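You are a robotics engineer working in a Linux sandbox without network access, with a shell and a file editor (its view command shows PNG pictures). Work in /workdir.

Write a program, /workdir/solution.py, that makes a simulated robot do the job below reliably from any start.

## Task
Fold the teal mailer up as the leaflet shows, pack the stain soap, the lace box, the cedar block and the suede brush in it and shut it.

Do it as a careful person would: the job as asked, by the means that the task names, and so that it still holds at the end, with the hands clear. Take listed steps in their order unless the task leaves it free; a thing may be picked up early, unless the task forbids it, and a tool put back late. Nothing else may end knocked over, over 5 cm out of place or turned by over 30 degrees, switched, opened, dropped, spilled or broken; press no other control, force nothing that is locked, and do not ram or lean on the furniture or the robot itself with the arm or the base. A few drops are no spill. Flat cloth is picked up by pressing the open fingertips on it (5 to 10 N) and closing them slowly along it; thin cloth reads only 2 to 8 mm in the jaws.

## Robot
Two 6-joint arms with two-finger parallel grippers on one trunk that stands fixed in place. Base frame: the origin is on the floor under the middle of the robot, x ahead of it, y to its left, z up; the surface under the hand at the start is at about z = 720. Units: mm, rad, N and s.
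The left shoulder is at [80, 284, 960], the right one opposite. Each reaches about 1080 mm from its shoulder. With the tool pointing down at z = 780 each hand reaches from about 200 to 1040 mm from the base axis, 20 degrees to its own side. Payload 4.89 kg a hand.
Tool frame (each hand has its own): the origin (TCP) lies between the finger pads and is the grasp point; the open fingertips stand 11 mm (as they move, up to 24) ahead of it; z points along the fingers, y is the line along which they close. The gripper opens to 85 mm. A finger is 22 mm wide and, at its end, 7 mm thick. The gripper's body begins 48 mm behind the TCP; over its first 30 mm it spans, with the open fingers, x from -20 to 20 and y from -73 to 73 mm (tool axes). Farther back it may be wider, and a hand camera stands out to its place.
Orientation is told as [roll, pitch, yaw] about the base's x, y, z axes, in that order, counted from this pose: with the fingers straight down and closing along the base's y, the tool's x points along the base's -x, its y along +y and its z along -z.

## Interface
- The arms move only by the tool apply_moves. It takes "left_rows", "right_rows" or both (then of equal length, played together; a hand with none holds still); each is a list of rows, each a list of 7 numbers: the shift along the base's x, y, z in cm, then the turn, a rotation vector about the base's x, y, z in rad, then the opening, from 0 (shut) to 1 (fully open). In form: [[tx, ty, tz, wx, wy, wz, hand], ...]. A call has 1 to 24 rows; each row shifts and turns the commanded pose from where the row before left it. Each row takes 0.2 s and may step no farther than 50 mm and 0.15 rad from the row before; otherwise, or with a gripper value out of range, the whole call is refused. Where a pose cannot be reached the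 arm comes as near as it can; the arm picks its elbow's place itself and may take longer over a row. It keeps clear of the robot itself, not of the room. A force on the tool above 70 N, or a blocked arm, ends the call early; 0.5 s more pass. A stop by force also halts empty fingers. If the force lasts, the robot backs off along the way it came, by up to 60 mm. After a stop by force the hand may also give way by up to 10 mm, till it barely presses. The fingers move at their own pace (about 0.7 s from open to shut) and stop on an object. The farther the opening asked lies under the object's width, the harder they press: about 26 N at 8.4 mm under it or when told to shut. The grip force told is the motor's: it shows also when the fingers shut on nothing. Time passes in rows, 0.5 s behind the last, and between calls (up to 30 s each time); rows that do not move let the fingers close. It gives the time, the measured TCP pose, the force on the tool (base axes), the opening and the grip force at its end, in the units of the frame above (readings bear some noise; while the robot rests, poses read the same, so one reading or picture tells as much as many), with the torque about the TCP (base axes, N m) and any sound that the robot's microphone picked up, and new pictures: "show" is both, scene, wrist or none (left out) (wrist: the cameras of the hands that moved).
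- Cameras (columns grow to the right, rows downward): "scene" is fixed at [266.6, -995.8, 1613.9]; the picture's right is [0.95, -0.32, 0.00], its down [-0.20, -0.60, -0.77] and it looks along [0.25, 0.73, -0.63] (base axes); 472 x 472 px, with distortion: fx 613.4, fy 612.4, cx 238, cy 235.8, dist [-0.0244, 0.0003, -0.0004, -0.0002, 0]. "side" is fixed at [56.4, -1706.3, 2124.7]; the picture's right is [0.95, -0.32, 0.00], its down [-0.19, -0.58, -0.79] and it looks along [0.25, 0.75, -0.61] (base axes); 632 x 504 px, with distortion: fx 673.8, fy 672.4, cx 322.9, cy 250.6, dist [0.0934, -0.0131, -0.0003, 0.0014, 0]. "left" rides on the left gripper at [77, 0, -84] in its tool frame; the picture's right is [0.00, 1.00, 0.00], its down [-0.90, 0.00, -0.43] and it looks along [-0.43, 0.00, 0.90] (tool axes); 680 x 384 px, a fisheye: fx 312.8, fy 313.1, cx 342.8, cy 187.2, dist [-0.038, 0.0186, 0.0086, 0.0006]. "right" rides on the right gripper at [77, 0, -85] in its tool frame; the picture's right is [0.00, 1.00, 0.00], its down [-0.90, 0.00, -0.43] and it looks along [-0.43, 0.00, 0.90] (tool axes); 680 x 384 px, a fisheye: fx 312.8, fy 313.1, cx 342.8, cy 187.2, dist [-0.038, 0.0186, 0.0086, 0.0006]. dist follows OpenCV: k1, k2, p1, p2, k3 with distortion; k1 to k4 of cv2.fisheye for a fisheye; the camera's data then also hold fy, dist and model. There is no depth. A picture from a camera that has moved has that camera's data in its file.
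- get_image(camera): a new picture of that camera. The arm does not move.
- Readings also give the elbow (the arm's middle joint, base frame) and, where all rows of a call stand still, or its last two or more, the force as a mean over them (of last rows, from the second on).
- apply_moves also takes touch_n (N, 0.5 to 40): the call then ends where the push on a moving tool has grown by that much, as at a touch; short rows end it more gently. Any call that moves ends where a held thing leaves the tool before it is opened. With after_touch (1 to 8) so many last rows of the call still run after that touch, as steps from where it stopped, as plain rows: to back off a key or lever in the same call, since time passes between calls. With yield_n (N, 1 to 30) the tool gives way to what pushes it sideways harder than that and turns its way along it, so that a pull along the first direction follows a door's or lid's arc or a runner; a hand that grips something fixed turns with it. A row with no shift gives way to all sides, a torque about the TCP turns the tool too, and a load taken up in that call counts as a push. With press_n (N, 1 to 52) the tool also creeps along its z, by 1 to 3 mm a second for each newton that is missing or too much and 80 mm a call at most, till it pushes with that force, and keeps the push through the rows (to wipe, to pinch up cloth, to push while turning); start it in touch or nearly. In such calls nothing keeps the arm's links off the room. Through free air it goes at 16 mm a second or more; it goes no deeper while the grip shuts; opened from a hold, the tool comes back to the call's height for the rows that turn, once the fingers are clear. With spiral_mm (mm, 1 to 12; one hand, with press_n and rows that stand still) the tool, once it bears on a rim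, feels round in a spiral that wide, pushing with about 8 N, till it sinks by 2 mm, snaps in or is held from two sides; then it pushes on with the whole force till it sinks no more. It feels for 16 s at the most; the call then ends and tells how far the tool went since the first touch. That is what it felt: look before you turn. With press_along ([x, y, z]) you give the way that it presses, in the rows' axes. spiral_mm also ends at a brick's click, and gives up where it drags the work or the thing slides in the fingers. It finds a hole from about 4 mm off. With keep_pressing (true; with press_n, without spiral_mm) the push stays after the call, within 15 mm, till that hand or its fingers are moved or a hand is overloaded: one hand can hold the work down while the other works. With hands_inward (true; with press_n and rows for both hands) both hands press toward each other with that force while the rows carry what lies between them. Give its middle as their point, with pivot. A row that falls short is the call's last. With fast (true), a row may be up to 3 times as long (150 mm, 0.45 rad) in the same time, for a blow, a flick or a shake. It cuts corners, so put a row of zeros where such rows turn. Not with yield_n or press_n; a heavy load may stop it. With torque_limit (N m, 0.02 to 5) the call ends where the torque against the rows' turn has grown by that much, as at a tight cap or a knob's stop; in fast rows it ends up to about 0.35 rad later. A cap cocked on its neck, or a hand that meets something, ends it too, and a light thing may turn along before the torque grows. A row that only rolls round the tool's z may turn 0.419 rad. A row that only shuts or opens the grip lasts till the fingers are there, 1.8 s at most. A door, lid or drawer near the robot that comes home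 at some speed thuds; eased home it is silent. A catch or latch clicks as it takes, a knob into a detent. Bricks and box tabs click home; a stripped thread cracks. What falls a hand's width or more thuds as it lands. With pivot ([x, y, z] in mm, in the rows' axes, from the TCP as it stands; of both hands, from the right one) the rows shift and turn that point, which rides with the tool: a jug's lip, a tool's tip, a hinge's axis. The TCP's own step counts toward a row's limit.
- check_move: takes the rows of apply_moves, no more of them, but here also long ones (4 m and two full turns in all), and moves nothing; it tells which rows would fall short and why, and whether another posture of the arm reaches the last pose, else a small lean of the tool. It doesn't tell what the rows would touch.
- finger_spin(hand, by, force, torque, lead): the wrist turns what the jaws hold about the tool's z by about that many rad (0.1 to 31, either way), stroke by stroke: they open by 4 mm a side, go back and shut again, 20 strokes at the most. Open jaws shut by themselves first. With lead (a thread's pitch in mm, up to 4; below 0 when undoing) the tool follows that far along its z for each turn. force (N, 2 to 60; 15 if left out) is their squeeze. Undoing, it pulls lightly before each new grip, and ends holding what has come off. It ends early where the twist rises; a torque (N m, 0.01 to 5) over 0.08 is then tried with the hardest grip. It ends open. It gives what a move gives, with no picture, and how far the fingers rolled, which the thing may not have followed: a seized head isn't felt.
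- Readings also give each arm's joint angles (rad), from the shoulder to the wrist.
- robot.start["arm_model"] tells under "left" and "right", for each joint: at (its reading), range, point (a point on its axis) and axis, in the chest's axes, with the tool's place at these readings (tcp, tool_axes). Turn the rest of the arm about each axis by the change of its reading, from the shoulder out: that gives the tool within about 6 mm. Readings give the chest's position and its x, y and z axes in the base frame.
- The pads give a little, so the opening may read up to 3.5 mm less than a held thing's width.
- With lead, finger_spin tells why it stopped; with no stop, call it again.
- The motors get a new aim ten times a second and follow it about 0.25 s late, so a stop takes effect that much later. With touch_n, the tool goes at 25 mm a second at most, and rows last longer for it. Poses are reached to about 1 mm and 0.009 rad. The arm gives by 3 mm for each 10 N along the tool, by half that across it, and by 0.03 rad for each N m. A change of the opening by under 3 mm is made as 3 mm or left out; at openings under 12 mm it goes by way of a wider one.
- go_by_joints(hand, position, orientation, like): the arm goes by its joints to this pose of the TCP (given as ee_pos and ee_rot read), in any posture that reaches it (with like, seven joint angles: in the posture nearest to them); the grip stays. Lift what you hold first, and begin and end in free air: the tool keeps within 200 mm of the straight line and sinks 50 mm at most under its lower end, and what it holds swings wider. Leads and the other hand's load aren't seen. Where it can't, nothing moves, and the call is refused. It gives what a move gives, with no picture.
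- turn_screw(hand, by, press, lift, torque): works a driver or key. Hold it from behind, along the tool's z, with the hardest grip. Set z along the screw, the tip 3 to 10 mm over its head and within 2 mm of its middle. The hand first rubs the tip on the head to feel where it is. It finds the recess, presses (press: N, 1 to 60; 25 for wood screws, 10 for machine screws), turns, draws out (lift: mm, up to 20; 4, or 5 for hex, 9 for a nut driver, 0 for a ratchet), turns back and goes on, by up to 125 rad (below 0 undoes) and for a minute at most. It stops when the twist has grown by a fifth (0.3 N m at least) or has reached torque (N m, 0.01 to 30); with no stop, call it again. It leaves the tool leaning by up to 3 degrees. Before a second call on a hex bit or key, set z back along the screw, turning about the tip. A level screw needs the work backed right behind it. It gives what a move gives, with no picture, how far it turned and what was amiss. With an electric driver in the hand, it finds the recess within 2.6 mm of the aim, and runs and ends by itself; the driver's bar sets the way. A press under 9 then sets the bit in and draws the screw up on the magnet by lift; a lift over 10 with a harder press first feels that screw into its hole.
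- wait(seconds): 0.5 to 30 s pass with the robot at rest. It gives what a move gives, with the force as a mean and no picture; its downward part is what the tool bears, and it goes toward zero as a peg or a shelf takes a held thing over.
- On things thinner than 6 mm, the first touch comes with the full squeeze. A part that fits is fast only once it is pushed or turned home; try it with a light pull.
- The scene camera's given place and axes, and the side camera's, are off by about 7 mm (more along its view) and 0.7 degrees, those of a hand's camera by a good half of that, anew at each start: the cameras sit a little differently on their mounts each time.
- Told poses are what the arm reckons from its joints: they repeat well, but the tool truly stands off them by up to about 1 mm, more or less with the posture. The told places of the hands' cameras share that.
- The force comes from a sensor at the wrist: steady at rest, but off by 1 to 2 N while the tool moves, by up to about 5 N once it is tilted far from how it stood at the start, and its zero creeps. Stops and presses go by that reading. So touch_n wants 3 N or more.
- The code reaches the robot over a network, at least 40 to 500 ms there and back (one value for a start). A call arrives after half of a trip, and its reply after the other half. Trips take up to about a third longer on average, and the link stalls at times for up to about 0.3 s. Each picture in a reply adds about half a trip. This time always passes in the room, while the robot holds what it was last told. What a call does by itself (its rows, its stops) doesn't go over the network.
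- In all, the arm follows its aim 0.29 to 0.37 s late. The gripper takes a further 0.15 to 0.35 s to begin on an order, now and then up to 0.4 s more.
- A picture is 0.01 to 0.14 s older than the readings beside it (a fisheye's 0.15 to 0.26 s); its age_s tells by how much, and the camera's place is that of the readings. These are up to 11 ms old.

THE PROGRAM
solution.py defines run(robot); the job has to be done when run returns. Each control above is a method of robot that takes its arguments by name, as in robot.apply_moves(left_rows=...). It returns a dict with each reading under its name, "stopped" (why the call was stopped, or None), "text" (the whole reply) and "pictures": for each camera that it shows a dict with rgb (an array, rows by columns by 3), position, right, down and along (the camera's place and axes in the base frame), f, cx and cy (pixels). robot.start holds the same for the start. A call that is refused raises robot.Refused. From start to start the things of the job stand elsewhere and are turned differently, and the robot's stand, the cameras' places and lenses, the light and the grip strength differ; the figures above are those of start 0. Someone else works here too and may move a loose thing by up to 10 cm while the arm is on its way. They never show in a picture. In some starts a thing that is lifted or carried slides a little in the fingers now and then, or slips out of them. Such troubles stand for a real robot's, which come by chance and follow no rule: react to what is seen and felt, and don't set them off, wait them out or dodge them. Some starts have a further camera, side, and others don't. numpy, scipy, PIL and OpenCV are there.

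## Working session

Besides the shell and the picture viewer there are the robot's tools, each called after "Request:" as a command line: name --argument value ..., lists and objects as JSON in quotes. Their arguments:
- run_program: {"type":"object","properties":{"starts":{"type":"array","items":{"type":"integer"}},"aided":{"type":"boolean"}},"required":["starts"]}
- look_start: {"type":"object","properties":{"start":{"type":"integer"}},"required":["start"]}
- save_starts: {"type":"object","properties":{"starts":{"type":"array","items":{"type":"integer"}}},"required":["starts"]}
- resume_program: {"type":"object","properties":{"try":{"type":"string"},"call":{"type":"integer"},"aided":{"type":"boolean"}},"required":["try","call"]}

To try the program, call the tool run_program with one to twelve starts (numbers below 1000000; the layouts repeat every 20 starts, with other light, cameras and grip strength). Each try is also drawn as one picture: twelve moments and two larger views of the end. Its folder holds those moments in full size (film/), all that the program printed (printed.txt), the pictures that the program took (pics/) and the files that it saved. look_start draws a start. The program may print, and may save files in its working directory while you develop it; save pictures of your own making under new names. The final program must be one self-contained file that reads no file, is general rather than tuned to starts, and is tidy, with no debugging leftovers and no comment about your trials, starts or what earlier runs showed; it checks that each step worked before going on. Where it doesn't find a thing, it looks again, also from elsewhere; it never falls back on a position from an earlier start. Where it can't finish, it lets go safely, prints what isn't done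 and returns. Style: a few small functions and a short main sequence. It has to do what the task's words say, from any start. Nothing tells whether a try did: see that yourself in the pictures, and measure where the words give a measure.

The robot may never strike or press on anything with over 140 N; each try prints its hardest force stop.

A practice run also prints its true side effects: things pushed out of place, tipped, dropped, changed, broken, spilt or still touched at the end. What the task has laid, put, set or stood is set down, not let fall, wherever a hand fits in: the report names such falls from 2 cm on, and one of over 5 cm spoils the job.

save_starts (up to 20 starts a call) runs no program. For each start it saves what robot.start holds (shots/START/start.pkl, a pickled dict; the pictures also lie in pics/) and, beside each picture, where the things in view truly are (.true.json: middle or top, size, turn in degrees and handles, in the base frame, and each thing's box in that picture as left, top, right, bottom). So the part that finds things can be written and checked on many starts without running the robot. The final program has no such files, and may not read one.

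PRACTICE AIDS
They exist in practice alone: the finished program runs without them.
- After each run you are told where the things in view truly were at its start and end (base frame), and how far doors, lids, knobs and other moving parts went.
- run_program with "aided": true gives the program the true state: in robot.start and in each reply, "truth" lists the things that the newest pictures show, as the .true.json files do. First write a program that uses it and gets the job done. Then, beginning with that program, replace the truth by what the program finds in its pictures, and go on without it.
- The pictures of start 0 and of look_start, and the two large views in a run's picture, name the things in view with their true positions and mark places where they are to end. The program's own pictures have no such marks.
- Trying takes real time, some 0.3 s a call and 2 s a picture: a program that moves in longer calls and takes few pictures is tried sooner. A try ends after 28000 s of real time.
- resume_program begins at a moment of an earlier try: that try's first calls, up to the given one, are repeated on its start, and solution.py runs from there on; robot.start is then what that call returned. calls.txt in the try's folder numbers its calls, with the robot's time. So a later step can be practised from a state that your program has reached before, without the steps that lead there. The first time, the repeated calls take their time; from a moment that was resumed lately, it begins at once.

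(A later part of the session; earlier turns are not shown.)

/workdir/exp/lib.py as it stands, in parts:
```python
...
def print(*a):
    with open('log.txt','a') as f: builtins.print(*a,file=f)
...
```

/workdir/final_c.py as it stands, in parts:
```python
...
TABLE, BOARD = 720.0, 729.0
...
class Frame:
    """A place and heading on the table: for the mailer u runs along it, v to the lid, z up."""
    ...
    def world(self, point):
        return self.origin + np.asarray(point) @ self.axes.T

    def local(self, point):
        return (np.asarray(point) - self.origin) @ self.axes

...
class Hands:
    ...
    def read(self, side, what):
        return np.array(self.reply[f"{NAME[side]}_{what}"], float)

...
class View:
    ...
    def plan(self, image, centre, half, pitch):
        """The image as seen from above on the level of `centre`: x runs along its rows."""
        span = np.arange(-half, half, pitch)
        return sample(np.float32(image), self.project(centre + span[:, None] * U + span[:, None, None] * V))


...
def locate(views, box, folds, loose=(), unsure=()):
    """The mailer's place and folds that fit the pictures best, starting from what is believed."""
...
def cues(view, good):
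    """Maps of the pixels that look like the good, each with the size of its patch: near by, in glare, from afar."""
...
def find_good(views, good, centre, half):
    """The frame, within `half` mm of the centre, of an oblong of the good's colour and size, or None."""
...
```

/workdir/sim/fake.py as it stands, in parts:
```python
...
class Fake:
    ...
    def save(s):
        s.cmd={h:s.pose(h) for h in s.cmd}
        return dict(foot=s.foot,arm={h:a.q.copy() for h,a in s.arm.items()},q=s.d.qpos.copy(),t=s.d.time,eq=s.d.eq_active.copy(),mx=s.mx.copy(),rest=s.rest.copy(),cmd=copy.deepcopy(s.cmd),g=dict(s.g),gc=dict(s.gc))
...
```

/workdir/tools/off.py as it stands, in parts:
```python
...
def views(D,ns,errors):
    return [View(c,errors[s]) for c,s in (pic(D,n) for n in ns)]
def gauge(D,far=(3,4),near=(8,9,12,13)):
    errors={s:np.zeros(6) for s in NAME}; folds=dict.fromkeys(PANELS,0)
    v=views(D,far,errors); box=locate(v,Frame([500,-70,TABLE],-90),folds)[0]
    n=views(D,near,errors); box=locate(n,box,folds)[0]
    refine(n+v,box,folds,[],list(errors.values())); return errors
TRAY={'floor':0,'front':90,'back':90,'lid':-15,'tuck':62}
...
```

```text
truly, at the start (base frame, mm): teal mailer middle [341.0, -113.0, 721.0], turned -116.0 degrees; stain soap middle [384.0, 308.0, 738.0], turned -60.0 degrees; teal mailer inside top [345.0, -115.0, 723.0], turned -116.0 degrees; lace box middle [446.0, 349.0, 737.0], turned -66.0 degrees; cedar block middle [516.0, 376.0, 737.0], turned -60.0 degrees; suede brush middle [578.0, 416.0, 737.0], turned -66.0 degrees; teal mailer left lid wing middle [552.0, -96.0, 721.0], turned to 0.0 degrees (shut 90.0, open 0.0); teal mailer left back ear middle [476.0, -43.0, 721.0], turned to 0.0 degrees (shut 90.0, open 0.0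); goods board middle [481.0, 362.0, 724.0], turned -63.0 degrees; leaflet middle [789.0, -66.0, 853.0], turned -90.0 degrees; teal mailer left wall top middle [412.0, 30.0, 721.0], turned to 0.0 degrees (shut 90.0, open 0.0); teal mailer left inner wall middle [427.0, 59.0, 721.0], turned to 0.0 degrees (shut 90.0, open 0.0); teal mailer left outer wall middle [398.0, 1.0, 721.0], turned to 0.0 degrees (shut 90.0, open 0.0); teal mailer lid middle [502.0, -193.0, 721.0], turned to 0.0 degrees (shut 90.0, open 0.0); teal mailer back wall middle [423.0, -153.0, 721.0], turned to -0.0 degrees (shut 90.0, open 0.0); teal mailer tuck flap middle [579.0, -230.0, 721.0], turned to -0.0 degrees (shut 90.0, open 0.0)
truly, at the end (base frame, mm): teal mailer middle [479.0, -80.0, 721.0], turned -91.0 degrees; stain soap middle [508.0, -119.0, 732.0], turned -91.0 degrees; teal mailer inside top [483.0, -80.0, 723.0], turned -91.0 degrees; lace box middle [450.0, -118.0, 731.0], turned -92.0 degrees; cedar block middle [452.0, -44.0, 731.0], turned -91.0 degrees; suede brush middle [511.0, -41.0, 731.0], turned -91.0 degrees; teal mailer lid middle [480.0, -80.0, 777.0], turned to 91.4 degrees (shut 90.0, open 0.0); teal mailer front wall middle [418.0, -79.0, 750.0], turned to 89.3 degrees (shut 90.0, open 0.0); teal mailer tuck flap middle [421.0, -79.0, 749.0], turned to 88.2 degrees (shut 90.0, open 0.0); teal mailer left wall top middle [481.0, 15.0, 780.0], turned to 88.9 degrees (shut 90.0, open 0.0); teal mailer right wall top middle [478.0, -176.0, 779.0], turned to 91.0 degrees (shut 90.0, open 0.0); teal mailer left lid wing middle [481.0, 5.0, 756.0], turned to 94.2 degrees (shut 90.0, open 0.0); teal mailer right lid wing middle [478.0, -165.0, 756.0], turned to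 95.0 degrees (shut 90.0, open 0.0); teal mailer left front ear middle [447.0, 15.0, 750.0], turned to 89.5 degrees (shut 90.0, open 0.0); teal mailer right front ear middle [443.0, -175.0, 750.0], turned to 89.5 degrees (shut 90.0, open 0.0); teal mailer left inner wall middle [481.0, 11.0, 751.0], turned to 90.4 degrees (shut 90.0, open 0.0)
truly, parts that move: teal mailer left lid wing turns from 90 (shut) to 0 (open) degrees: 0 at the start, 0 to 165.9 on the way, 94.2 at the end; teal mailer left back ear turns from 90 (shut) to 0 (open) degrees: 0 at the start, -5.1 to 154.2 on the way, 89.5 at the end; teal mailer left wall top turns from 90 (shut) to 0 (open) degrees: 0 at the start, -0.4 to 90.3 on the way, 88.9 at the end; teal mailer left inner wall turns from 90 (shut) to 0 (open) degrees: 0 at the start, 0 to 128.4 on the way, 90.4 at the end; teal mailer left outer wall turns from 90 (shut) to 0 (open) degrees: 0 at the start, 0 to 90.4 on the way, 89.5 at the end; teal mailer lid turns from 90 (shut) to 0 (open) degrees: 0 at the start, -36.1 to 91.4 on the way, 91.4 at the end; teal mailer back wall turns from 90 (shut) to 0 (open) degrees: -0 at the start, -0 to 137.9 on the way, 91.3 at the end; teal mailer tuck flap turns from 90 (shut) to 0 (open) degrees: -0 at the start, -0 to 112.7 on the way, 88.2 at the end
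The mailer is folded, packed and shut.

start 445: the program ran to its end; ended at 860 s after 466 calls; force stops 0; side effects: none; picture: runs/071_start445/film.png
truly, at the start (base frame, mm): teal mailer middle [391.0, -86.0, 721.0], turned -97.0 degrees; stain soap middle [704.0, 389.0, 738.0], turned 135.0 degrees; teal mailer inside top [395.0, -86.0, 723.0], turned -97.0 degrees; lace box middle [655.0, 334.0, 737.0], turned 129.0 degrees; cedar block middle [594.0, 290.0, 737.0], turned 135.0 degrees; suede brush middle [545.0, 235.0, 737.0], turned 129.0 degrees; teal mailer tuck flap middle [654.0, -117.0, 721.0], turned to -0.0 degrees (shut 90.0, open 0.0); teal mailer left lid wing middle [584.0, 0.0, 721.0], turned to 0.0 degrees (shut 90.0, open 0.0); teal mailer lid middle [570.0, -107.0, 721.0], turned to -0.0 degrees (shut 90.0, open 0.0); leaflet middle [854.0, -108.0, 853.0], turned -98.0 degrees; teal mailer back wall middle [481.0, -97.0, 721.0], turned to -0.0 degrees (shut 90.0, open 0.0); teal mailer left back ear middle [494.0, 25.0, 721.0], turned to 0.0 degrees (shut 90.0, open 0.0); teal mailer right lid wing middle [558.0, -215.0, 721.0], turned to 0.0 degrees (shut 90.0, open 0.0); goods board middle [624.0, 312.0, 724.0], turned 132.0 degrees; teal mailer right back ear middle [465.0, -218.0, 721.0], turned to 0.0 degrees (shut 90.0, open 0.0); teal mailer left outer wall middle [406.0, 41.0, 721.0], turned to 0.0 degrees (shut 90.0, open 0.0)
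truly, at the end (base frame, mm): teal mailer middle [518.0, -142.0, 721.0], turned -92.0 degrees; stain soap middle [546.0, -180.0, 732.0], turned 88.0 degrees; lace box middle [491.0, -177.0, 731.0], turned 91.0 degrees; cedar block middle [492.0, -104.0, 731.0], turned 88.0 degrees; suede brush middle [551.0, -103.0, 731.0], turned 88.0 degrees; teal mailer lid middle [519.0, -142.0, 777.0], turned to 91.3 degrees (shut 90.0, open 0.0); teal mailer front wall middle [456.0, -140.0, 750.0], turned to 89.3 degrees (shut 90.0, open 0.0); teal mailer tuck flap middle [459.0, -140.0, 749.0], turned to 88.3 degrees (shut 90.0, open 0.0); teal mailer right wall top middle [515.0, -237.0, 780.0], turned to 90.1 degrees (shut 90.0, open 0.0); teal mailer left wall top middle [521.0, -47.0, 779.0], turned to 90.6 degrees (shut 90.0, open 0.0); teal mailer right lid wing middle [515.0, -227.0, 756.0], turned to 94.4 degrees (shut 90.0, open 0.0); teal mailer left lid wing middle [521.0, -57.0, 756.0], turned to 95.1 degrees (shut 90.0, open 0.0); teal mailer right front ear middle [480.0, -236.0, 750.0], turned to 89.5 degrees (shut 90.0, open 0.0); teal mailer left front ear middle [487.0, -45.0, 750.0], turned to 89.5 degrees (shut 90.0, open 0.0); teal mailer right inner wall middle [515.0, -233.0, 751.0], turned to 89.2 degrees (shut 90.0, open 0.0); teal mailer left inner wall middle [521.0, -50.0, 751.0], turned to 88.7 degrees (shut 90.0, open 0.0)
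truly, parts that move: teal mailer tuck flap turns from 90 (shut) to 0 (open) degrees: -0 at the start, -0 to 114.5 on the way, 88.3 at the end; teal mailer left lid wing turns from 90 (shut) to 0 (open) degrees: 0 at the start, -0.9 to 167.7 on the way, 95.1 at the end; teal mailer lid turns from 90 (shut) to 0 (open) degrees: -0 at the start, -35.7 to 91.3 on the way, 91.3 at the end; teal mailer back wall turns from 90 (shut) to 0 (open) degrees: -0 at the start, -0 to 138.3 on the way, 91.2 at the end; teal mailer left back ear turns from 90 (shut) to 0 (open) degrees: 0 at the start, -5.8 to 154 on the way, 89.5 at the end; teal mailer right lid wing turns from 90 (shut) to 0 (open) degrees: 0 at the start, 0 to 166.8 on the way, 94.4 at the end; teal mailer right back ear turns from 90 (shut) to 0 (open) degrees: 0 at the start, -5.8 to 154.5 on the way, 89.5 at the end; teal mailer left outer wall turns from 90 (shut) to 0 (open) degrees: 0 at the start, -0.1 to 90.4 on the way, 89.5 at the end
front_wall: the panel slipped off the fingers
The mailer is folded, packed and shut.

start 451: the program ran to its end; ended at 1216 s after 689 calls; force stops 0; side effects: none; picture: runs/071_start451/film.png
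truly, at the start (base frame, mm): teal mailer middle [416.0, -31.0, 721.0], turned -115.0 degrees; stain soap middle [594.0, 328.0, 738.0], turned 77.0 degrees; teal mailer inside top [420.0, -33.0, 723.0], turned -115.0 degrees; lace box middle [521.0, 341.0, 737.0], turned 71.0 degrees; cedar block middle [452.0, 369.0, 737.0], turned 77.0 degrees; suede brush middle [379.0, 382.0, 737.0], turned 71.0 degrees; goods board middle [487.0, 355.0, 724.0], turned 74.0 degrees; teal mailer left lid wing middle [626.0, -9.0, 721.0], turned to 0.0 degrees (shut 90.0, open 0.0); teal mailer left back ear middle [549.0, 42.0, 721.0], turned to 0.0 degrees (shut 90.0, open 0.0); teal mailer back wall middle [498.0, -69.0, 721.0], turned to -0.0 degrees (shut 90.0, open 0.0); teal mailer lid middle [579.0, -107.0, 721.0], turned to 0.0 degrees (shut 90.0, open 0.0); leaflet middle [800.0, -12.0, 853.0], turned -85.0 degrees; teal mailer left outer wall middle [471.0, 85.0, 721.0], turned to 0.0 degrees (shut 90.0, open 0.0); teal mailer tuck flap middle [656.0, -143.0, 721.0], turned to -0.0 degrees (shut 90.0, open 0.0); teal mailer left wall top middle [484.0, 114.0, 721.0], turned to 0.0 degrees (shut 90.0, open 0.0); teal mailer left inner wall middle [498.0, 143.0, 721.0], turned to 0.0 degrees (shut 90.0, open 0.0)
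truly, at the end (base frame, mm): teal mailer middle [502.0, -81.0, 721.0], turned -90.0 degrees; stain soap middle [540.0, -113.0, 732.0], turned 90.0 degrees; teal mailer inside top [506.0, -81.0, 723.0], turned -90.0 degrees; lace box middle [476.0, -117.0, 731.0], turned 87.0 degrees; cedar block middle [474.0, -46.0, 731.0], turned 90.0 degrees; suede brush middle [540.0, -40.0, 731.0], turned 90.0 degrees; teal mailer lid middle [502.0, -81.0, 777.0], turned to 91.3 degrees (shut 90.0, open 0.0); teal mailer front wall middle [440.0, -80.0, 750.0], turned to 89.3 degrees (shut 90.0, open 0.0); teal mailer tuck flap middle [443.0, -81.0, 749.0], turned to 88.2 degrees (shut 90.0, open 0.0); teal mailer right wall top middle [501.0, -176.0, 780.0], turned to 85.8 degrees (shut 90.0, open 0.0); teal mailer left wall top middle [502.0, 14.0, 780.0], turned to 75.8 degrees (shut 90.0, open 0.0); teal mailer right lid wing middle [501.0, -166.0, 756.0], turned to 95.1 degrees (shut 90.0, open 0.0); teal mailer left lid wing middle [502.0, 4.0, 756.0], turned to 94.8 degrees (shut 90.0, open 0.0); teal mailer right front ear middle [467.0, -176.0, 750.0], turned to 89.5 degrees (shut 90.0, open 0.0); teal mailer right inner wall middle [501.0, -172.0, 751.0], turned to 93.5 degrees (shut 90.0, open 0.0); teal mailer left front ear middle [468.0, 14.0, 750.0], turned to 89.6 degrees (shut 90.0, open 0.0)
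truly, parts that move: teal mailer left lid wing turns from 90 (shut) to 0 (open) degrees: 0 at the start, -0.9 to 167.7 on the way, 94.8 at the end; teal mailer left back ear turns from 90 (shut) to 0 (open) degrees: 0 at the start, -5.6 to 157.7 on the way, 89.6 at the end; teal mailer back wall turns from 90 (shut) to 0 (open) degrees: -0 at the start, -0 to 138.2 on the way, 91.3 at the end; teal mailer lid turns from 90 (shut) to 0 (open) degrees: 0 at the start, -36.4 to 91.3 on the way, 91.3 at the end; teal mailer left outer wall turns from 90 (shut) to 0 (open) degrees: 0 at the start, 0 to 90.4 on the way, 89.7 at the end; teal mailer tuck flap turns from 90 (shut) to 0 (open) degrees: -0 at the start, -0 to 113.5 on the way, 88.2 at the end; teal mailer left wall top turns from 90 (shut) to 0 (open) degrees: 0 at the start, -0.4 to 89.1 on the way, 75.8 at the end; teal mailer left inner wall turns from 90 (shut) to 0 (open) degrees: 0 at the start, 0 to 127.9 on the way, 103.3 at the end
The mailer is folded, packed and shut.

start 457: the program ran to its end; ended at 900 s after 455 calls; force stops 0; side effects: none; picture: runs/071_start457/film.png
truly, at the start (base frame, mm): teal mailer middle [501.0, -99.0, 721.0], turned -118.0 degrees; stain soap middle [448.0, 331.0, 738.0], turned -100.0 degrees; teal mailer inside top [504.0, -101.0, 723.0], turned -118.0 degrees; lace box middle [521.0, 322.0, 737.0], turned -106.0 degrees; cedar block middle [592.0, 298.0, 737.0], turned -100.0 degrees; suede brush middle [666.0, 289.0, 737.0], turned -106.0 degrees; teal mailer back wall middle [581.0, -142.0, 721.0], turned to -0.0 degrees (shut 90.0, open 0.0); goods board middle [557.0, 310.0, 724.0], turned -103.0 degrees; teal mailer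 right back ear middle [521.0, -249.0, 721.0], turned to 0.0 degrees (shut 90.0, open 0.0); teal mailer lid middle [659.0, -184.0, 721.0], turned to -0.0 degrees (shut 90.0, open 0.0); teal mailer left back ear middle [638.0, -34.0, 721.0], turned to 0.0 degrees (shut 90.0, open 0.0); teal mailer right outer wall middle [440.0, -211.0, 721.0], turned to 0.0 degrees (shut 90.0, open 0.0); teal mailer left outer wall middle [562.0, 13.0, 721.0], turned to 0.0 degrees (shut 90.0, open 0.0); teal mailer front wall middle [422.0, -56.0, 721.0], turned to 0.0 degrees (shut 90.0, open 0.0); teal mailer right wall top middle [425.0, -240.0, 721.0], turned to 0.0 degrees (shut 90.0, open 0.0); teal mailer right lid wing middle [608.0, -280.0, 721.0], turned to 0.0 degrees (shut 90.0, open 0.0)
truly, at the end (base frame, mm): teal mailer middle [551.0, -91.0, 721.0], turned -91.0 degrees; stain soap middle [578.0, -128.0, 732.0], turned -90.0 degrees; teal mailer inside top [555.0, -91.0, 723.0], turned -91.0 degrees; lace box middle [525.0, -128.0, 731.0], turned -90.0 degrees; cedar block middle [525.0, -55.0, 731.0], turned -91.0 degrees; suede brush middle [583.0, -52.0, 731.0], turned -91.0 degrees; teal mailer lid middle [552.0, -91.0, 777.0], turned to 91.4 degrees (shut 90.0, open 0.0); teal mailer front wall middle [489.0, -90.0, 750.0], turned to 89.3 degrees (shut 90.0, open 0.0); teal mailer tuck flap middle [492.0, -90.0, 749.0], turned to 88.1 degrees (shut 90.0, open 0.0); teal mailer left wall top middle [553.0, 5.0, 780.0], turned to 88.4 degrees (shut 90.0, open 0.0); teal mailer right wall top middle [549.0, -186.0, 780.0], turned to 89.6 degrees (shut 90.0, open 0.0); teal mailer right lid wing middle [550.0, -175.0, 756.0], turned to 97.5 degrees (shut 90.0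, open 0.0); teal mailer left lid wing middle [553.0, -5.0, 756.0], turned to 93.9 degrees (shut 90.0, open 0.0); teal mailer left front ear middle [518.0, 5.0, 750.0], turned to 89.5 degrees (shut 90.0, open 0.0); teal mailer right front ear middle [515.0, -185.0, 750.0], turned to 89.5 degrees (shut 90.0, open 0.0); teal mailer left inner wall middle [553.0, 1.0, 751.0], turned to 90.9 degrees (shut 90.0, open 0.0)
truly, parts that move: teal mailer back wall turns from 90 (shut) to 0 (open) degrees: -0 at the start, -0 to 137.6 on the way, 91.3 at the end; teal mailer right back ear turns from 90 (shut) to 0 (open) degrees: 0 at the start, -4.5 to 154.6 on the way, 89.5 at the end; teal mailer lid turns from 90 (shut) to 0 (open) degrees: -0 at the start, -35.5 to 91.4 on the way, 91.4 at the end; teal mailer left back ear turns from 90 (shut) to 0 (open) degrees: 0 at the start, -4.5 to 155.7 on the way, 89.5 at the end; teal mailer right outer wall turns from 90 (shut) to 0 (open) degrees: 0 at the start, 0 to 90.5 on the way, 89.5 at the end; teal mailer left outer wall turns from 90 (shut) to 0 (open) degrees: 0 at the start, 0 to 90.4 on the way, 89.5 at the end; teal mailer front wall turns from 90 (shut) to 0 (open) degrees: 0 at the start, 0 to 133.3 on the way, 89.3 at the end; teal mailer right wall top turns from 90 (shut) to 0 (open) degrees: 0 at the start, 0 to 91 on the way, 89.6 at the end
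The mailer is folded, packed and shut.
```

View /workdir/runs/071_start451/film.png

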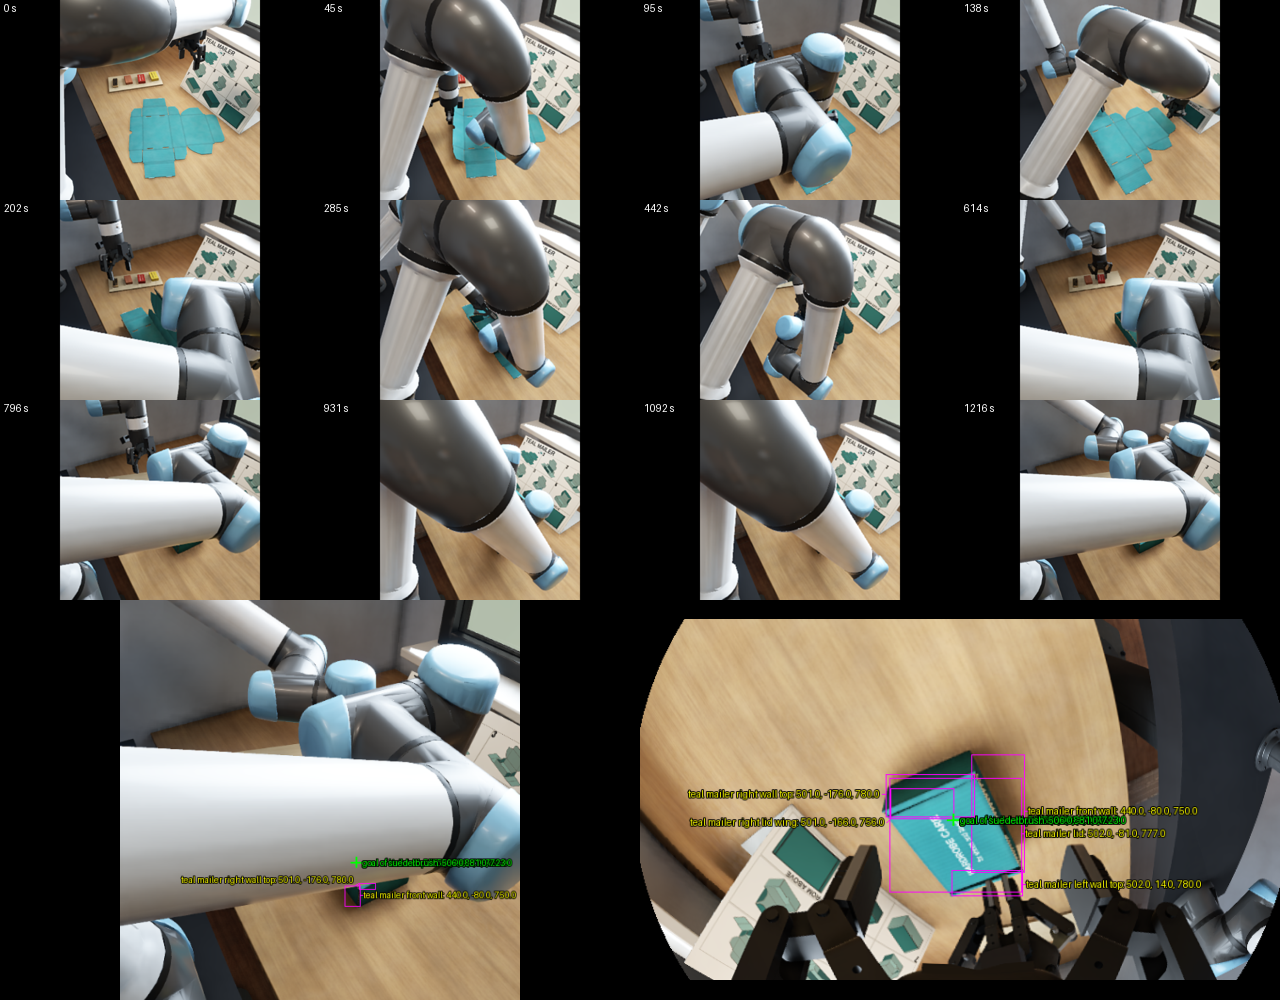

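View /workdir/runs/071_start429/film.png

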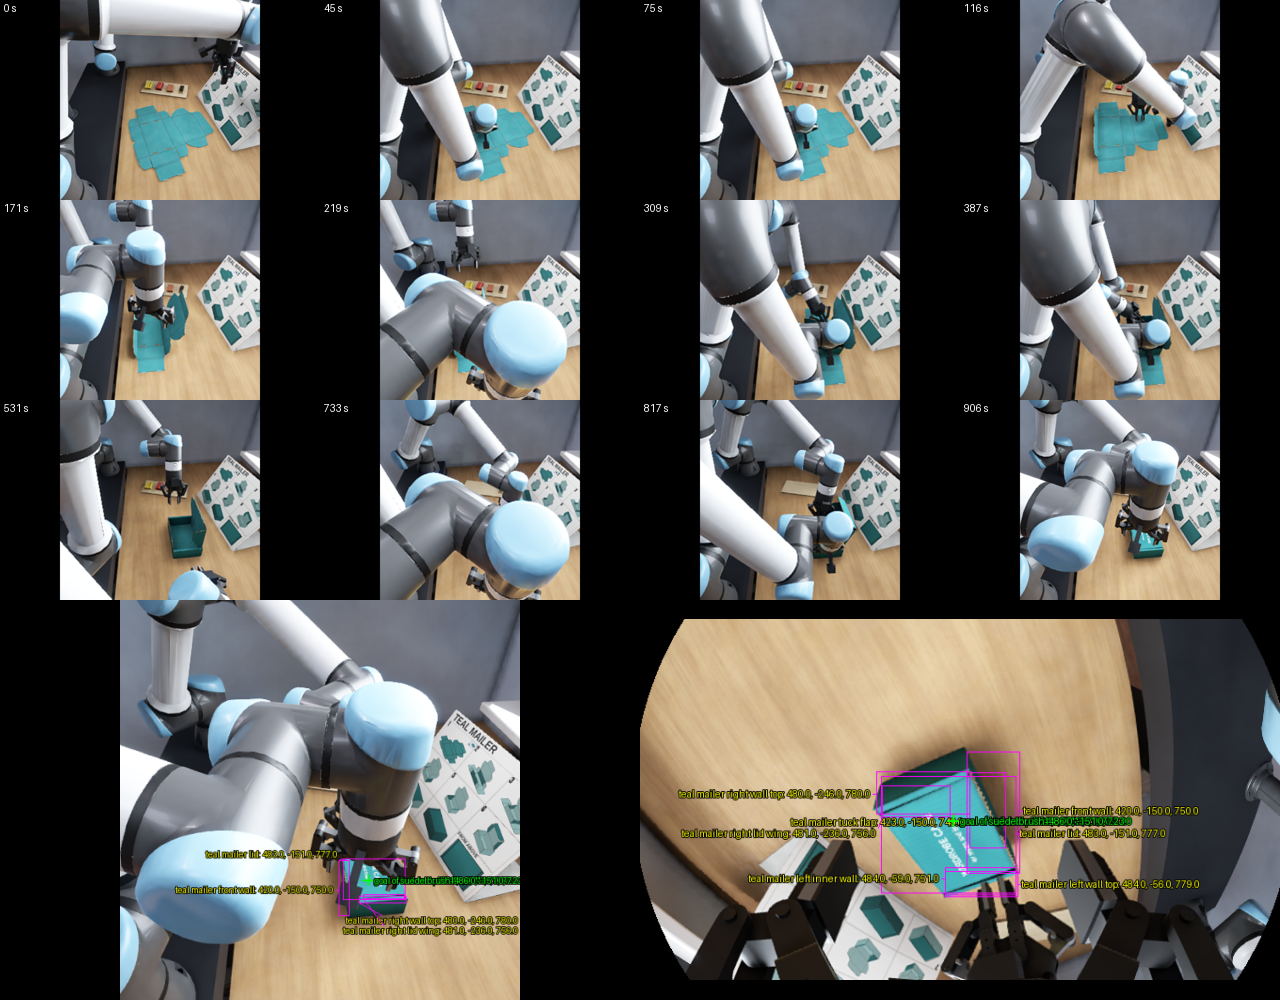

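```bash
cd /workdir; cmp solution.py final_c.py && echo same; ls runs/071_start451/pics | wc -l; ls runs/071_start451/pics | tr '\n' ' '; echo; ls runs/071_start429/pics | tr '\n' ' '; echo; head -c 1500 runs/071_start451/calls.txt; cat tools/mont.py
```

```text
same
200
000_left.json 000_left.png 000_right.json 000_right.png 000_scene.json 000_scene.png 000_side.json 000_side.png 003_left.json 003_left.png 004_right.json 004_right.png 008_left.json 008_left.png 009_right.json 009_right.png 012_left.json 012_left.png 013_right.json 013_right.png 052_left.json 052_left.png 053_right.json 053_right.png 065_left.json 065_left.png 066_right.json 066_right.png 110_left.json 110_left.png 111_right.json 111_right.png 129_left.json 129_left.png 130_right.json 130_right.png 140_left.json 140_left.png 141_right.json 141_right.png 160_left.json 160_left.png 161_right.json 161_right.png 182_left.json 182_left.png 183_right.json 183_right.png 233_left.json 233_left.png 234_right.json 234_right.png 280_left.json 280_left.png 281_right.json 281_right.png 295_left.json 295_left.png 296_right.json 296_right.png 310_left.json 310_left.png 311_right.json 311_right.png 326_left.json 326_left.png 327_right.json 327_right.png 333_left.json 333_left.png 336_left.json 336_left.png 339_left.json 339_left.png 346_left.json 346_left.png 348_right.json 348_right.png 358_left.json 358_left.png 363_left.json 363_left.png 366_left.json 366_left.png 369_left.json 369_left.png 377_left.json 377_left.png 379_right.json 379_right.png 388_left.json 388_left.png 393_left.json 393_left.png 396_left.json 396_left.png 399_left.json 399_left.png 407_left.json 407_left.png 409_right.json 409_right.png 418_left.json 418_left.png 424_left.json 424_left.png 427_left.json 427_left.png 430_left.json 430_left.png 437_left.json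 437_left.png 439_right.json 439_right.png 449_left.json 449_left.png 453_left.json 453_left.png 457_left.json 457_left.png 461_left.json 461_left.png 465_left.json 465_left.png 481_left.json 481_left.png 482_right.json 482_right.png 486_left.json 486_left.png 502_left.json 502_left.png 503_right.json 503_right.png 507_left.json 507_left.png 523_left.json 523_left.png 524_right.json 524_right.png 529_left.json 529_left.png 532_left.json 532_left.png 552_left.json 552_left.png 553_right.json 553_right.png 558_left.json 558_left.png 573_left.json 573_left.png 574_right.json 574_right.png 578_left.json 578_left.png 594_left.json 594_left.png 595_right.json 595_right.png 599_left.json 599_left.png 620_left.json 620_left.png 621_right.json 621_right.png 625_left.json 625_left.png 642_left.json 642_left.png 643_right.json 643_right.png 647_left.json 647_left.png 663_left.json 663_left.png 664_right.json 664_right.png 668_left.json 668_left.png 688_left.json 688_left.png 689_right.json 689_right.png 693_left.json 693_left.png 709_left.json 709_left.png 710_right.json 710_right.png 714_left.json 714_left.png 717_left.json 717_left.png 718_right.json 718_right.png 740_left.json 740_left.png 741_right.json 741_right.png 
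000_left.json 000_left.png 000_right.json 000_right.png 000_scene.json 000_scene.png 000_side.json 000_side.png 003_left.json 003_left.png 004_right.json 004_right.png 008_left.json 008_left.png 009_right.json 009_right.png 013_left.json 013_left.png 014_right.json 014_right.png 052_left.json 052_left.png 053_right.json 053_right.png 064_left.json 064_left.png 065_right.json 065_right.png 107_left.json 107_left.png 108_right.json 108_right.png 126_left.json 126_left.png 127_right.json 127_right.png 137_left.json 137_left.png 138_right.json 138_right.png 158_left.json 158_left.png 159_right.json 159_right.png 179_left.json 179_left.png 180_right.json 180_right.png 232_left.json 232_left.png 233_right.json 233_right.png 277_left.json 277_left.png 278_right.json 278_right.png 293_left.json 293_left.png 294_right.json 294_right.png 309_left.json 309_left.png 310_right.json 310_right.png 325_left.json 325_left.png 326_right.json 326_right.png 331_left.json 331_left.png 334_left.json 334_left.png 337_left.json 337_left.png 345_left.json 345_left.png 347_right.json 347_right.png 356_left.json 356_left.png 361_left.json 361_left.png 365_left.json 365_left.png 368_left.json 368_left.png 375_left.json 375_left.png 377_right.json 377_right.png 387_left.json 387_left.png 392_left.json 392_left.png 395_left.json 395_left.png 398_left.json 398_left.png 405_left.json 405_left.png 407_right.json 407_right.png 417_left.json 417_left.png 422_left.json 422_left.png 425_left.json 425_left.png 428_left.json 428_left.png 436_left.json 436_left.png 438_right.json 438_right.png 447_left.json 447_left.png 451_left.json 451_left.png 455_left.json 455_left.png 459_left.json 459_left.png 463_left.json 463_left.png 480_left.json 480_left.png 481_right.json 481_right.png 485_left.json 485_left.png 488_left.json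 488_left.png 489_right.json 489_right.png 512_left.json 512_left.png 513_right.json 513_right.png 
1 2.3 s apply_moves
2 3.4 s wait
3 3.5 s get_image
4 3.6 s get_image
5 10.8 s apply_moves
6 11.8 s wait
7 11.9 s get_image
8 12.1 s get_image
9 13.7 s apply_moves
10 14.8 s wait
11 14.9 s get_image
12 15.0 s get_image
13 21.7 s apply_moves
14 23.4 s apply_moves
15 24.4 s apply_moves
16 26.6 s apply_moves
17 27.5 s apply_moves
18 28.5 s apply_moves
19 30.5 s apply_moves
20 31.6 s apply_moves
21 32.5 s apply_moves
22 33.5 s apply_moves
23 34.5 s apply_moves
24 35.4 s apply_moves
25 37.4 s apply_moves
26 39.4 s apply_moves
27 41.3 s apply_moves
28 43.3 s apply_moves
29 45.3 s apply_moves
30 47.2 s apply_moves
31 48.6 s apply_moves
32 50.0 s apply_moves
33 53.1 s apply_moves
34 54.1 s apply_moves
35 55.1 s apply_moves
36 56.0 s apply_moves
37 66.6 s wait
38 68.6 s apply_moves
39 70.6 s apply_moves
40 71.6 s apply_moves
41 73.5 s apply_moves
42 74.6 s wait
43 74.7 s get_image
44 74.8 s get_image
45 77.4 s apply_moves
46 83.0 s apply_moves
47 84.2 s apply_moves
48 86.3 s apply_moves
49 88.3 s apply_moves
50 89.8 s apply_moves
51 94.5 s apply_moves
52 95.6 s wait
53 95.7 s get_image
54 95.9 s get_image
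55 101.2 s apply_moves
56 103.0 s apply_moves
57 104.0 s apply_moves
58 107.0 s apply_moves
59 108.0 s apply_moves
60 108.9 s apply_moves
61 109.9 s apply_moves
62 110.8 s apply_moves
63 112.6 s apply_moves
64 113.6 s apply_moves
65 114.5 s apply_moves
66 115.5 s apply_moves
67 116.5 s apply_moves
68 117.4 s apply_moves
69 118.4 s apply_moves
70 120.4 s apply_moves
71 122.3 s apply_moimport sys
from PIL import Image,ImageDraw
out=sys.argv[1]; nc=int(sys.argv[2]); sc=float(sys.argv[3]); fs=sys.argv[4:]
ims=[Image.open(f).convert('RGB') for f in fs]
ims=[i.resize((int(i.width*sc),int(i.height*sc)),Image.LANCZOS) for i in ims]
w=max(i.width for i in ims);h=max(i.height for i in ims)
M=Image.new('RGB',(w*nc,h*((len(ims)+nc-1)//nc)))
for i,im in enumerate(ims):
    ImageDraw.Draw(im).text((3,3),fs[i].split('/')[-1],fill=(255,0,0))
    M.paste(im,(w*(i%nc),h*(i//nc)))
M.save(out)
```

```bash
cd /workdir && P=runs/071_start451/pics; python3 tools/mont.py /tmp/m1.png 3 0.75 $P/449_left.png $P/453_left.png $P/465_left.png $P/486_left.png $P/507_left.png $P/529_left.png $P/532_left.png $P/558_left.png $P/599_left.png $P/647_left.png $P/693_left.png $P/714_left.png; Q=runs/071_start429/pics; python3 tools/mont.py /tmp/m2.png 2 1.0 $Q/447_left.png $Q/463_left.png $Q/485_left.png $Q/489_right.png; ls tools; sed -n 1,60p tools/off.py
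```

```text
cam.py
end.py
final.py
g1.py
g2.py
g3.py
g4.py
g5.py
g6.py
g7.py
g8.py
layouts.py
mont.py
o1.py
o2.py
off.py
overview.py
parts.py
s1.py
state.py
states.py
stats.py
t301.py
tops.py
v1.py
v2.py
v3.py
v4.py
v5.py
vis.py
"""Offline helpers: load pictures of a run."""
import sys,json,glob,numpy as np
from PIL import Image
src=''.join(open('/workdir/src/%s.py'%n).read() for n in ('motion','vision','job','lid'))
exec(src,globals())
np.set_printoptions(precision=1,suppress=True,linewidth=200)
def pic(D,n):
    f=glob.glob('/workdir/runs/%s/pics/%03d_*.png'%(D,n))[0]
    c=json.load(open(f[:-4]+'.json')); c['rgb']=np.array(Image.open(f).convert('RGB'))
    for k in ('position','right','down','along'): c[k]=np.array(c[k])
    return c, (LEFT if 'left' in f else RIGHT)
def views(D,ns,errors):
    return [View(c,errors[s]) for c,s in (pic(D,n) for n in ns)]
def gauge(D,far=(3,4),near=(8,9,12,13)):
    errors={s:np.zeros(6) for s in NAME}; folds=dict.fromkeys(PANELS,0)
    v=views(D,far,errors); box=locate(v,Frame([500,-70,TABLE],-90),folds)[0]
    n=views(D,near,errors); box=locate(n,box,folds)[0]
    refine(n+v,box,folds,[],list(errors.values())); return errors
TRAY={'floor':0,'front':90,'back':90,'lid':-15,'tuck':62}
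for s in NAME: TRAY.update({(s,'front ear'):89,(s,'back ear'):89,(s,'wing'):94,(s,'outer'):90,(s,'top'):92,(s,'inner'):88})
```

View /tmp/m1.png

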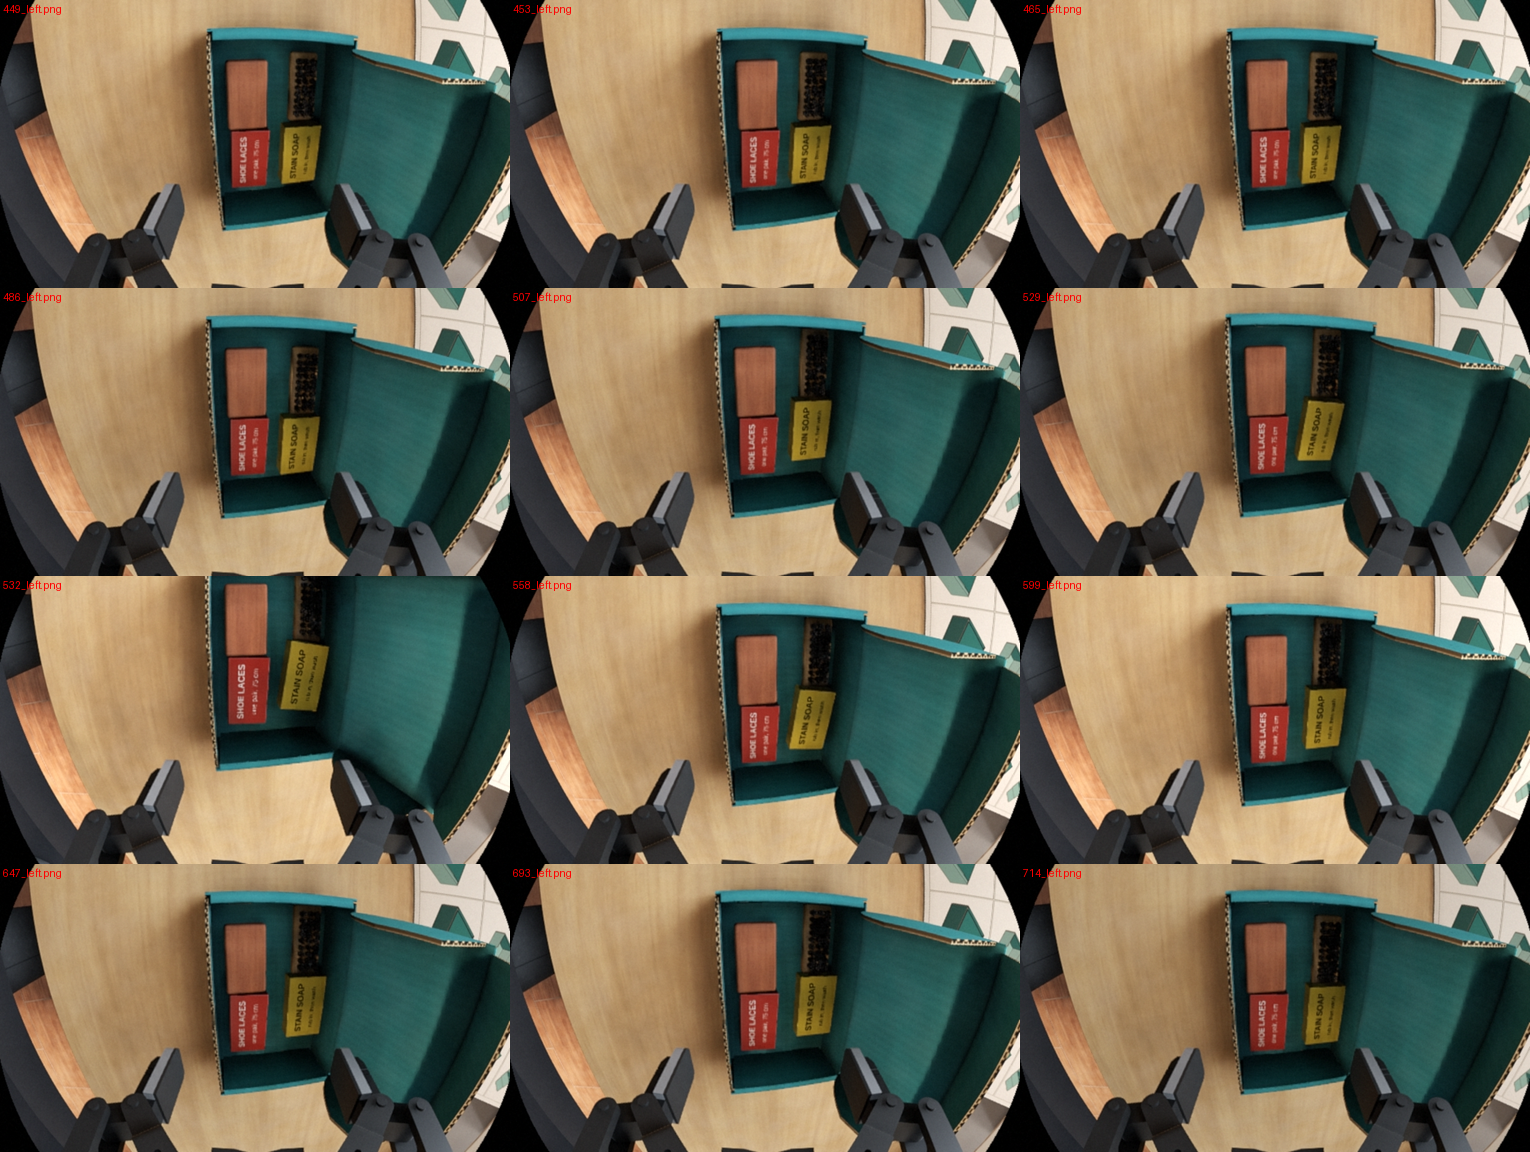

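View /tmp/m2.png

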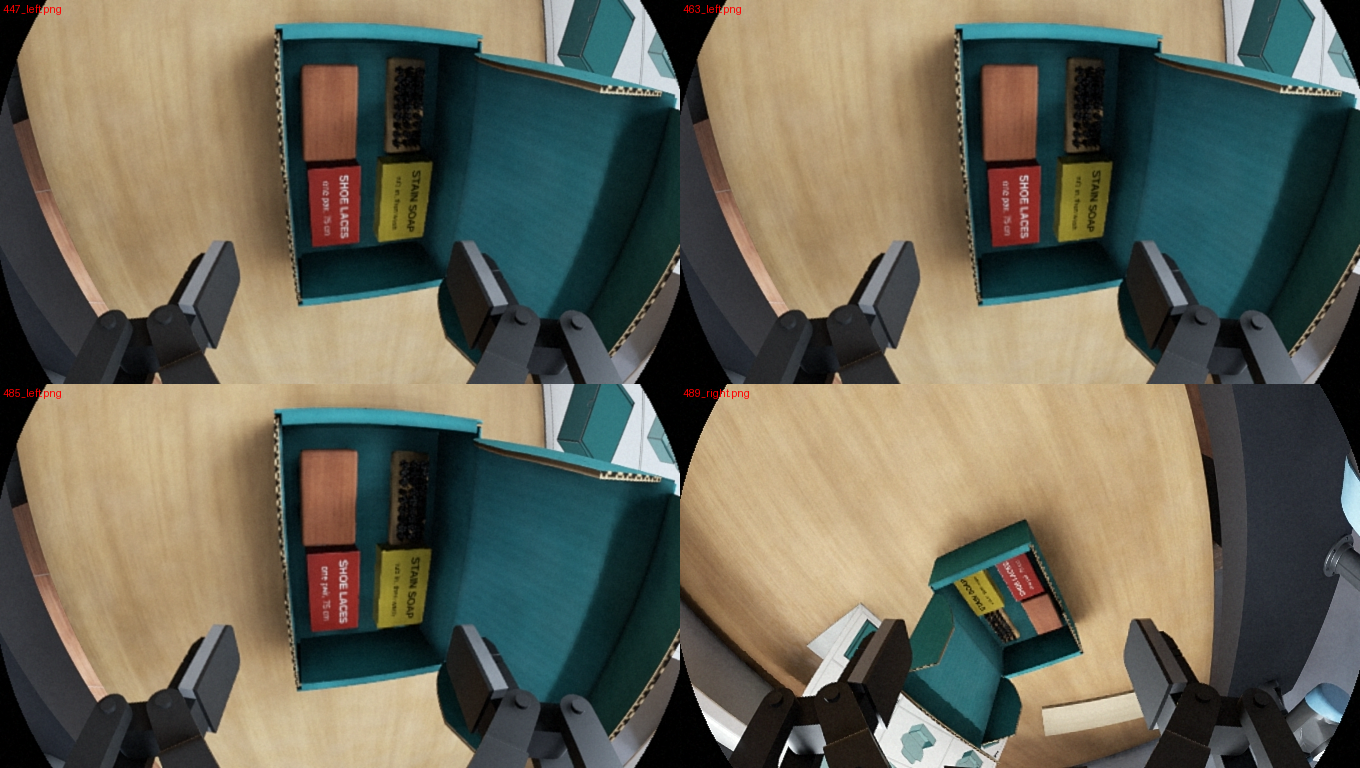

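```bash
cd /workdir && cat > /tmp/b1.py <<'E'
exec(open('/workdir/tools/off.py').read())
D='071_start451'
err=gauge(D)
print(err)
def boxat(ns,guess):
    b,f,fit=locate(views(D,ns,err),guess,TRAY,{'lid','tuck'}); return b
b=boxat((326,327),Frame([500,-80,TABLE],-90)); print(b.origin,b.yaw)
for n,ns in ((449,None),(465,None),(486,(481,482)),(507,(502,503)),(529,(523,524)),(532,None),(558,(552,553)),(578,(573,574)),(599,(594,595)),(625,(620,621)),(647,(642,643)),(668,(663,664)),(693,(688,689)),(714,(709,710))):
    if ns: b=boxat(ns,b)
    v=views(D,(n,),err)
    s=find_good(v,'suede brush',b.world(20*Z),100)
    out=[]
    for k in range(3):
        old=cues
        globals()['cues']=lambda view,good,k=k,old=old:[old(view,good)[k]]
        t=find_good(v,'suede brush',b.world(20*Z),100)
        globals()['cues']=old
        out.append(None if not t else (b.local(t.origin)[:2].round(0),round((t.yaw-b.yaw+90)%180-90)))
    print(n,b.origin[:2],round(b.yaw,1),None if not s else (b.local(s.origin)[:2],round((s.yaw-b.yaw+90)%180-90)),out)
E
python3 /tmp/b1.py
```

```text
{-1: array([-0.4, -0.3, -4. ,  0.3,  0.1,  0. ]), 1: array([-2.5,  0.8, -8.5,  0.4, -0.1,  0. ])}
[497.9 -81.7 720. ] -90.94465729359315
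449 [497.9 -81.7] -90.9 (array([-44.2,  30.5]), -8) [(array([-44.,  30.]), -8), (array([-43.,  29.]), -11), None]
465 [497.9 -81.7] -90.9 (array([-44.2,  30.5]), -8) [(array([-44.,  30.]), -8), (array([-43.,  29.]), -11), None]
486 [499.2 -82.1] -90.8 (array([40.4, 35.5]), -2) [(array([-30.,  32.]), -5), (array([-32.,  33.]), -17), (array([40., 35.]), -2)]
507 [500.3 -82.1] -90.9 (array([38.8, 16.7]), 82) [None, None, (array([39., 17.]), 82)]
529 [500.5 -82.5] -90.6 None [None, None, None]
532 [500.5 -82.5] -90.6 (array([-47.3,  30.5]), 1) [(array([-47.,  34.]), 16), (array([-47.,  30.]), 1), None]
558 [500.2 -81.7] -90.8 (array([24.5, 36.9]), -8) [None, None, (array([24., 37.]), -8)]
578 [500.9 -81.6] -90.8 (array([23.6, 38. ]), -5) [None, None, (array([24., 38.]), -5)]
599 [501.3 -81.5] 269.3 (array([-50.6,  33.7]), -8) [(array([-51.,  34.]), -8), (array([-52.,  33.]), -17), (array([22., 42.]), -5)]
625 [502.1 -82. ] 269.4 (array([21.7, 40.1]), -2) [None, None, (array([22., 40.]), -2)]
647 [502.2 -81.4] 269.3 (array([20. , 42.3]), -5) [None, None, (array([20., 42.]), -5)]
668 [502.3 -81.3] 269.4 (array([-50.2,  34.6]), -11) [(array([-50.,  35.]), -11), (array([-51.,  33.]), -14), (array([25., 40.]), 1)]
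693 [502.9 -81.7] 269.3 (array([-49.2,  32.9]), 4) [(array([-49.,  33.]), 4), (array([-51.,  33.]), 19), None]
714 [503.4 -81.8] 269.7 (array([-37.7,  34.9]), -6) [(array([-38.,  35.]), -6), (array([-42.,  34.]), -15), None]
```

```bash
cd /workdir && cat tools/tops.py | head -30; ls runs | sed 's/_start.*//' | sort | uniq -c | tail -30; ls runs/071_start451; cat tools/g8.py | head -60; nproc
```

```text
import sys,numpy as np,cv2
sys.path.insert(0,'/workdir/tools'); from cam import *
tiles=[]; k=4.
for s in range(20):
    ys=np.arange(700,-900,-k); xs=np.arange(1150,100,-k); im=None
    for n in ('side','scene'):
        c=load(f'shots/{s}/pics/000_{n}.png'); r=rect(c,[0,0,720],[0,1,0],[1,0,0],ys,xs)
        if im is None: im=r
        else:
            wood=lambda a:(a[...,0].astype(int)-a[...,2]>25)|(a[...,2].astype(int)-a[...,0]>50)
            m=(wood(r)&(r.sum(2)>0))|(im.sum(2)==0); im=np.where(m[...,None],r,im)
    im=im.copy()
    for x in range(200,1100,200): cv2.line(im,(0,int((1150-x)/k)),(8,int((1150-x)/k)),(255,0,0))
    for y in range(-800,700,200): cv2.line(im,(int((700-y)/k),0),(int((700-y)/k),262 if y in(0,-600) else 8),(255,0,0))
    cv2.putText(im,str(s),(10,25),0,.7,(255,255,0),2); tiles.append(im)
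M=np.vstack([np.hstack(tiles[i:i+4]) for i in range(0,20,4)]); cv2.imwrite('out/m.png',M[...,::-1])
      1 042
      1 043
      4 044
      4 045
      5 046
      6 047
      6 048
      6 049
      1 050
      1 051
      6 052
      1 053
      1 054
      6 055
     12 056
     12 057
      1 058
      8 059
      6 060
      8 061
      1 062
      1 063
      1 064
      1 065
     12 066
      1 067
      1 068
      1 069
      1 070
     12 071
calls.txt
film
film.png
pics
printed.txt
solution.py
exec(open('/workdir/tools/vis.py').read())
for f in sorted(glob.glob('runs/%s/look*.pkl'%sys.argv[1])):
    L=pickle.load(open(f,'rb'))
    if L['tag']!='good' or L['half']!=100 or L['good']!='suede brush': continue
    L=load(f); g=L['good']; F=find_good(L['views'],g,L['centre'],100); T=L['truth'].get(g)
    print(f[5:-4],'%.0f'%SEEN[g],F and T and np.r_[F.local(T['centre'])[:2],(F.yaw-T['yaw']+90)%180-90])
2
```

```bash
cd /workdir && cat > /tmp/b2.py <<'E'
exec(open('/workdir/tools/off.py').read())
D='071_start451'
err={-1: np.array([-0.4, -0.3, -4. ,  0.3,  0.1,  0. ]), 1: np.array([-2.5,  0.8, -8.5,  0.4, -0.1,  0. ])}
b=Frame([501,-82,TABLE],-90.8)
rows=[]
for n in (449,486,507,529,558,647,714):
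    v=views(D,(n,),err)[0]
    c=b.world(20*Z)
    ims=[np.dstack([v.plan(v.camera['rgb'][...,k],c,110,1) for k in range(3)])*1.5]
    ims.append(np.dstack([v.plan(np.clip((v.hue-20)*255/50,0,255),c,110,1)]*3))
    ims.append(np.dstack([v.plan(v.saturation*255,c,110,1)]*3))
    ims.append(np.dstack([v.plan(v.value*600,c,110,1)]*3))
    for cue,_,_ in cues(v,'suede brush'):
        ims.append(np.dstack([v.plan(cue,c,110,1)*255]*3))
    rows.append(np.vstack(ims))
Image.fromarray(np.uint8(np.clip(np.hstack(rows),0,255))).save('/tmp/b2.png')
E
python3 /tmp/b2.py
```

```text
(no output)
```

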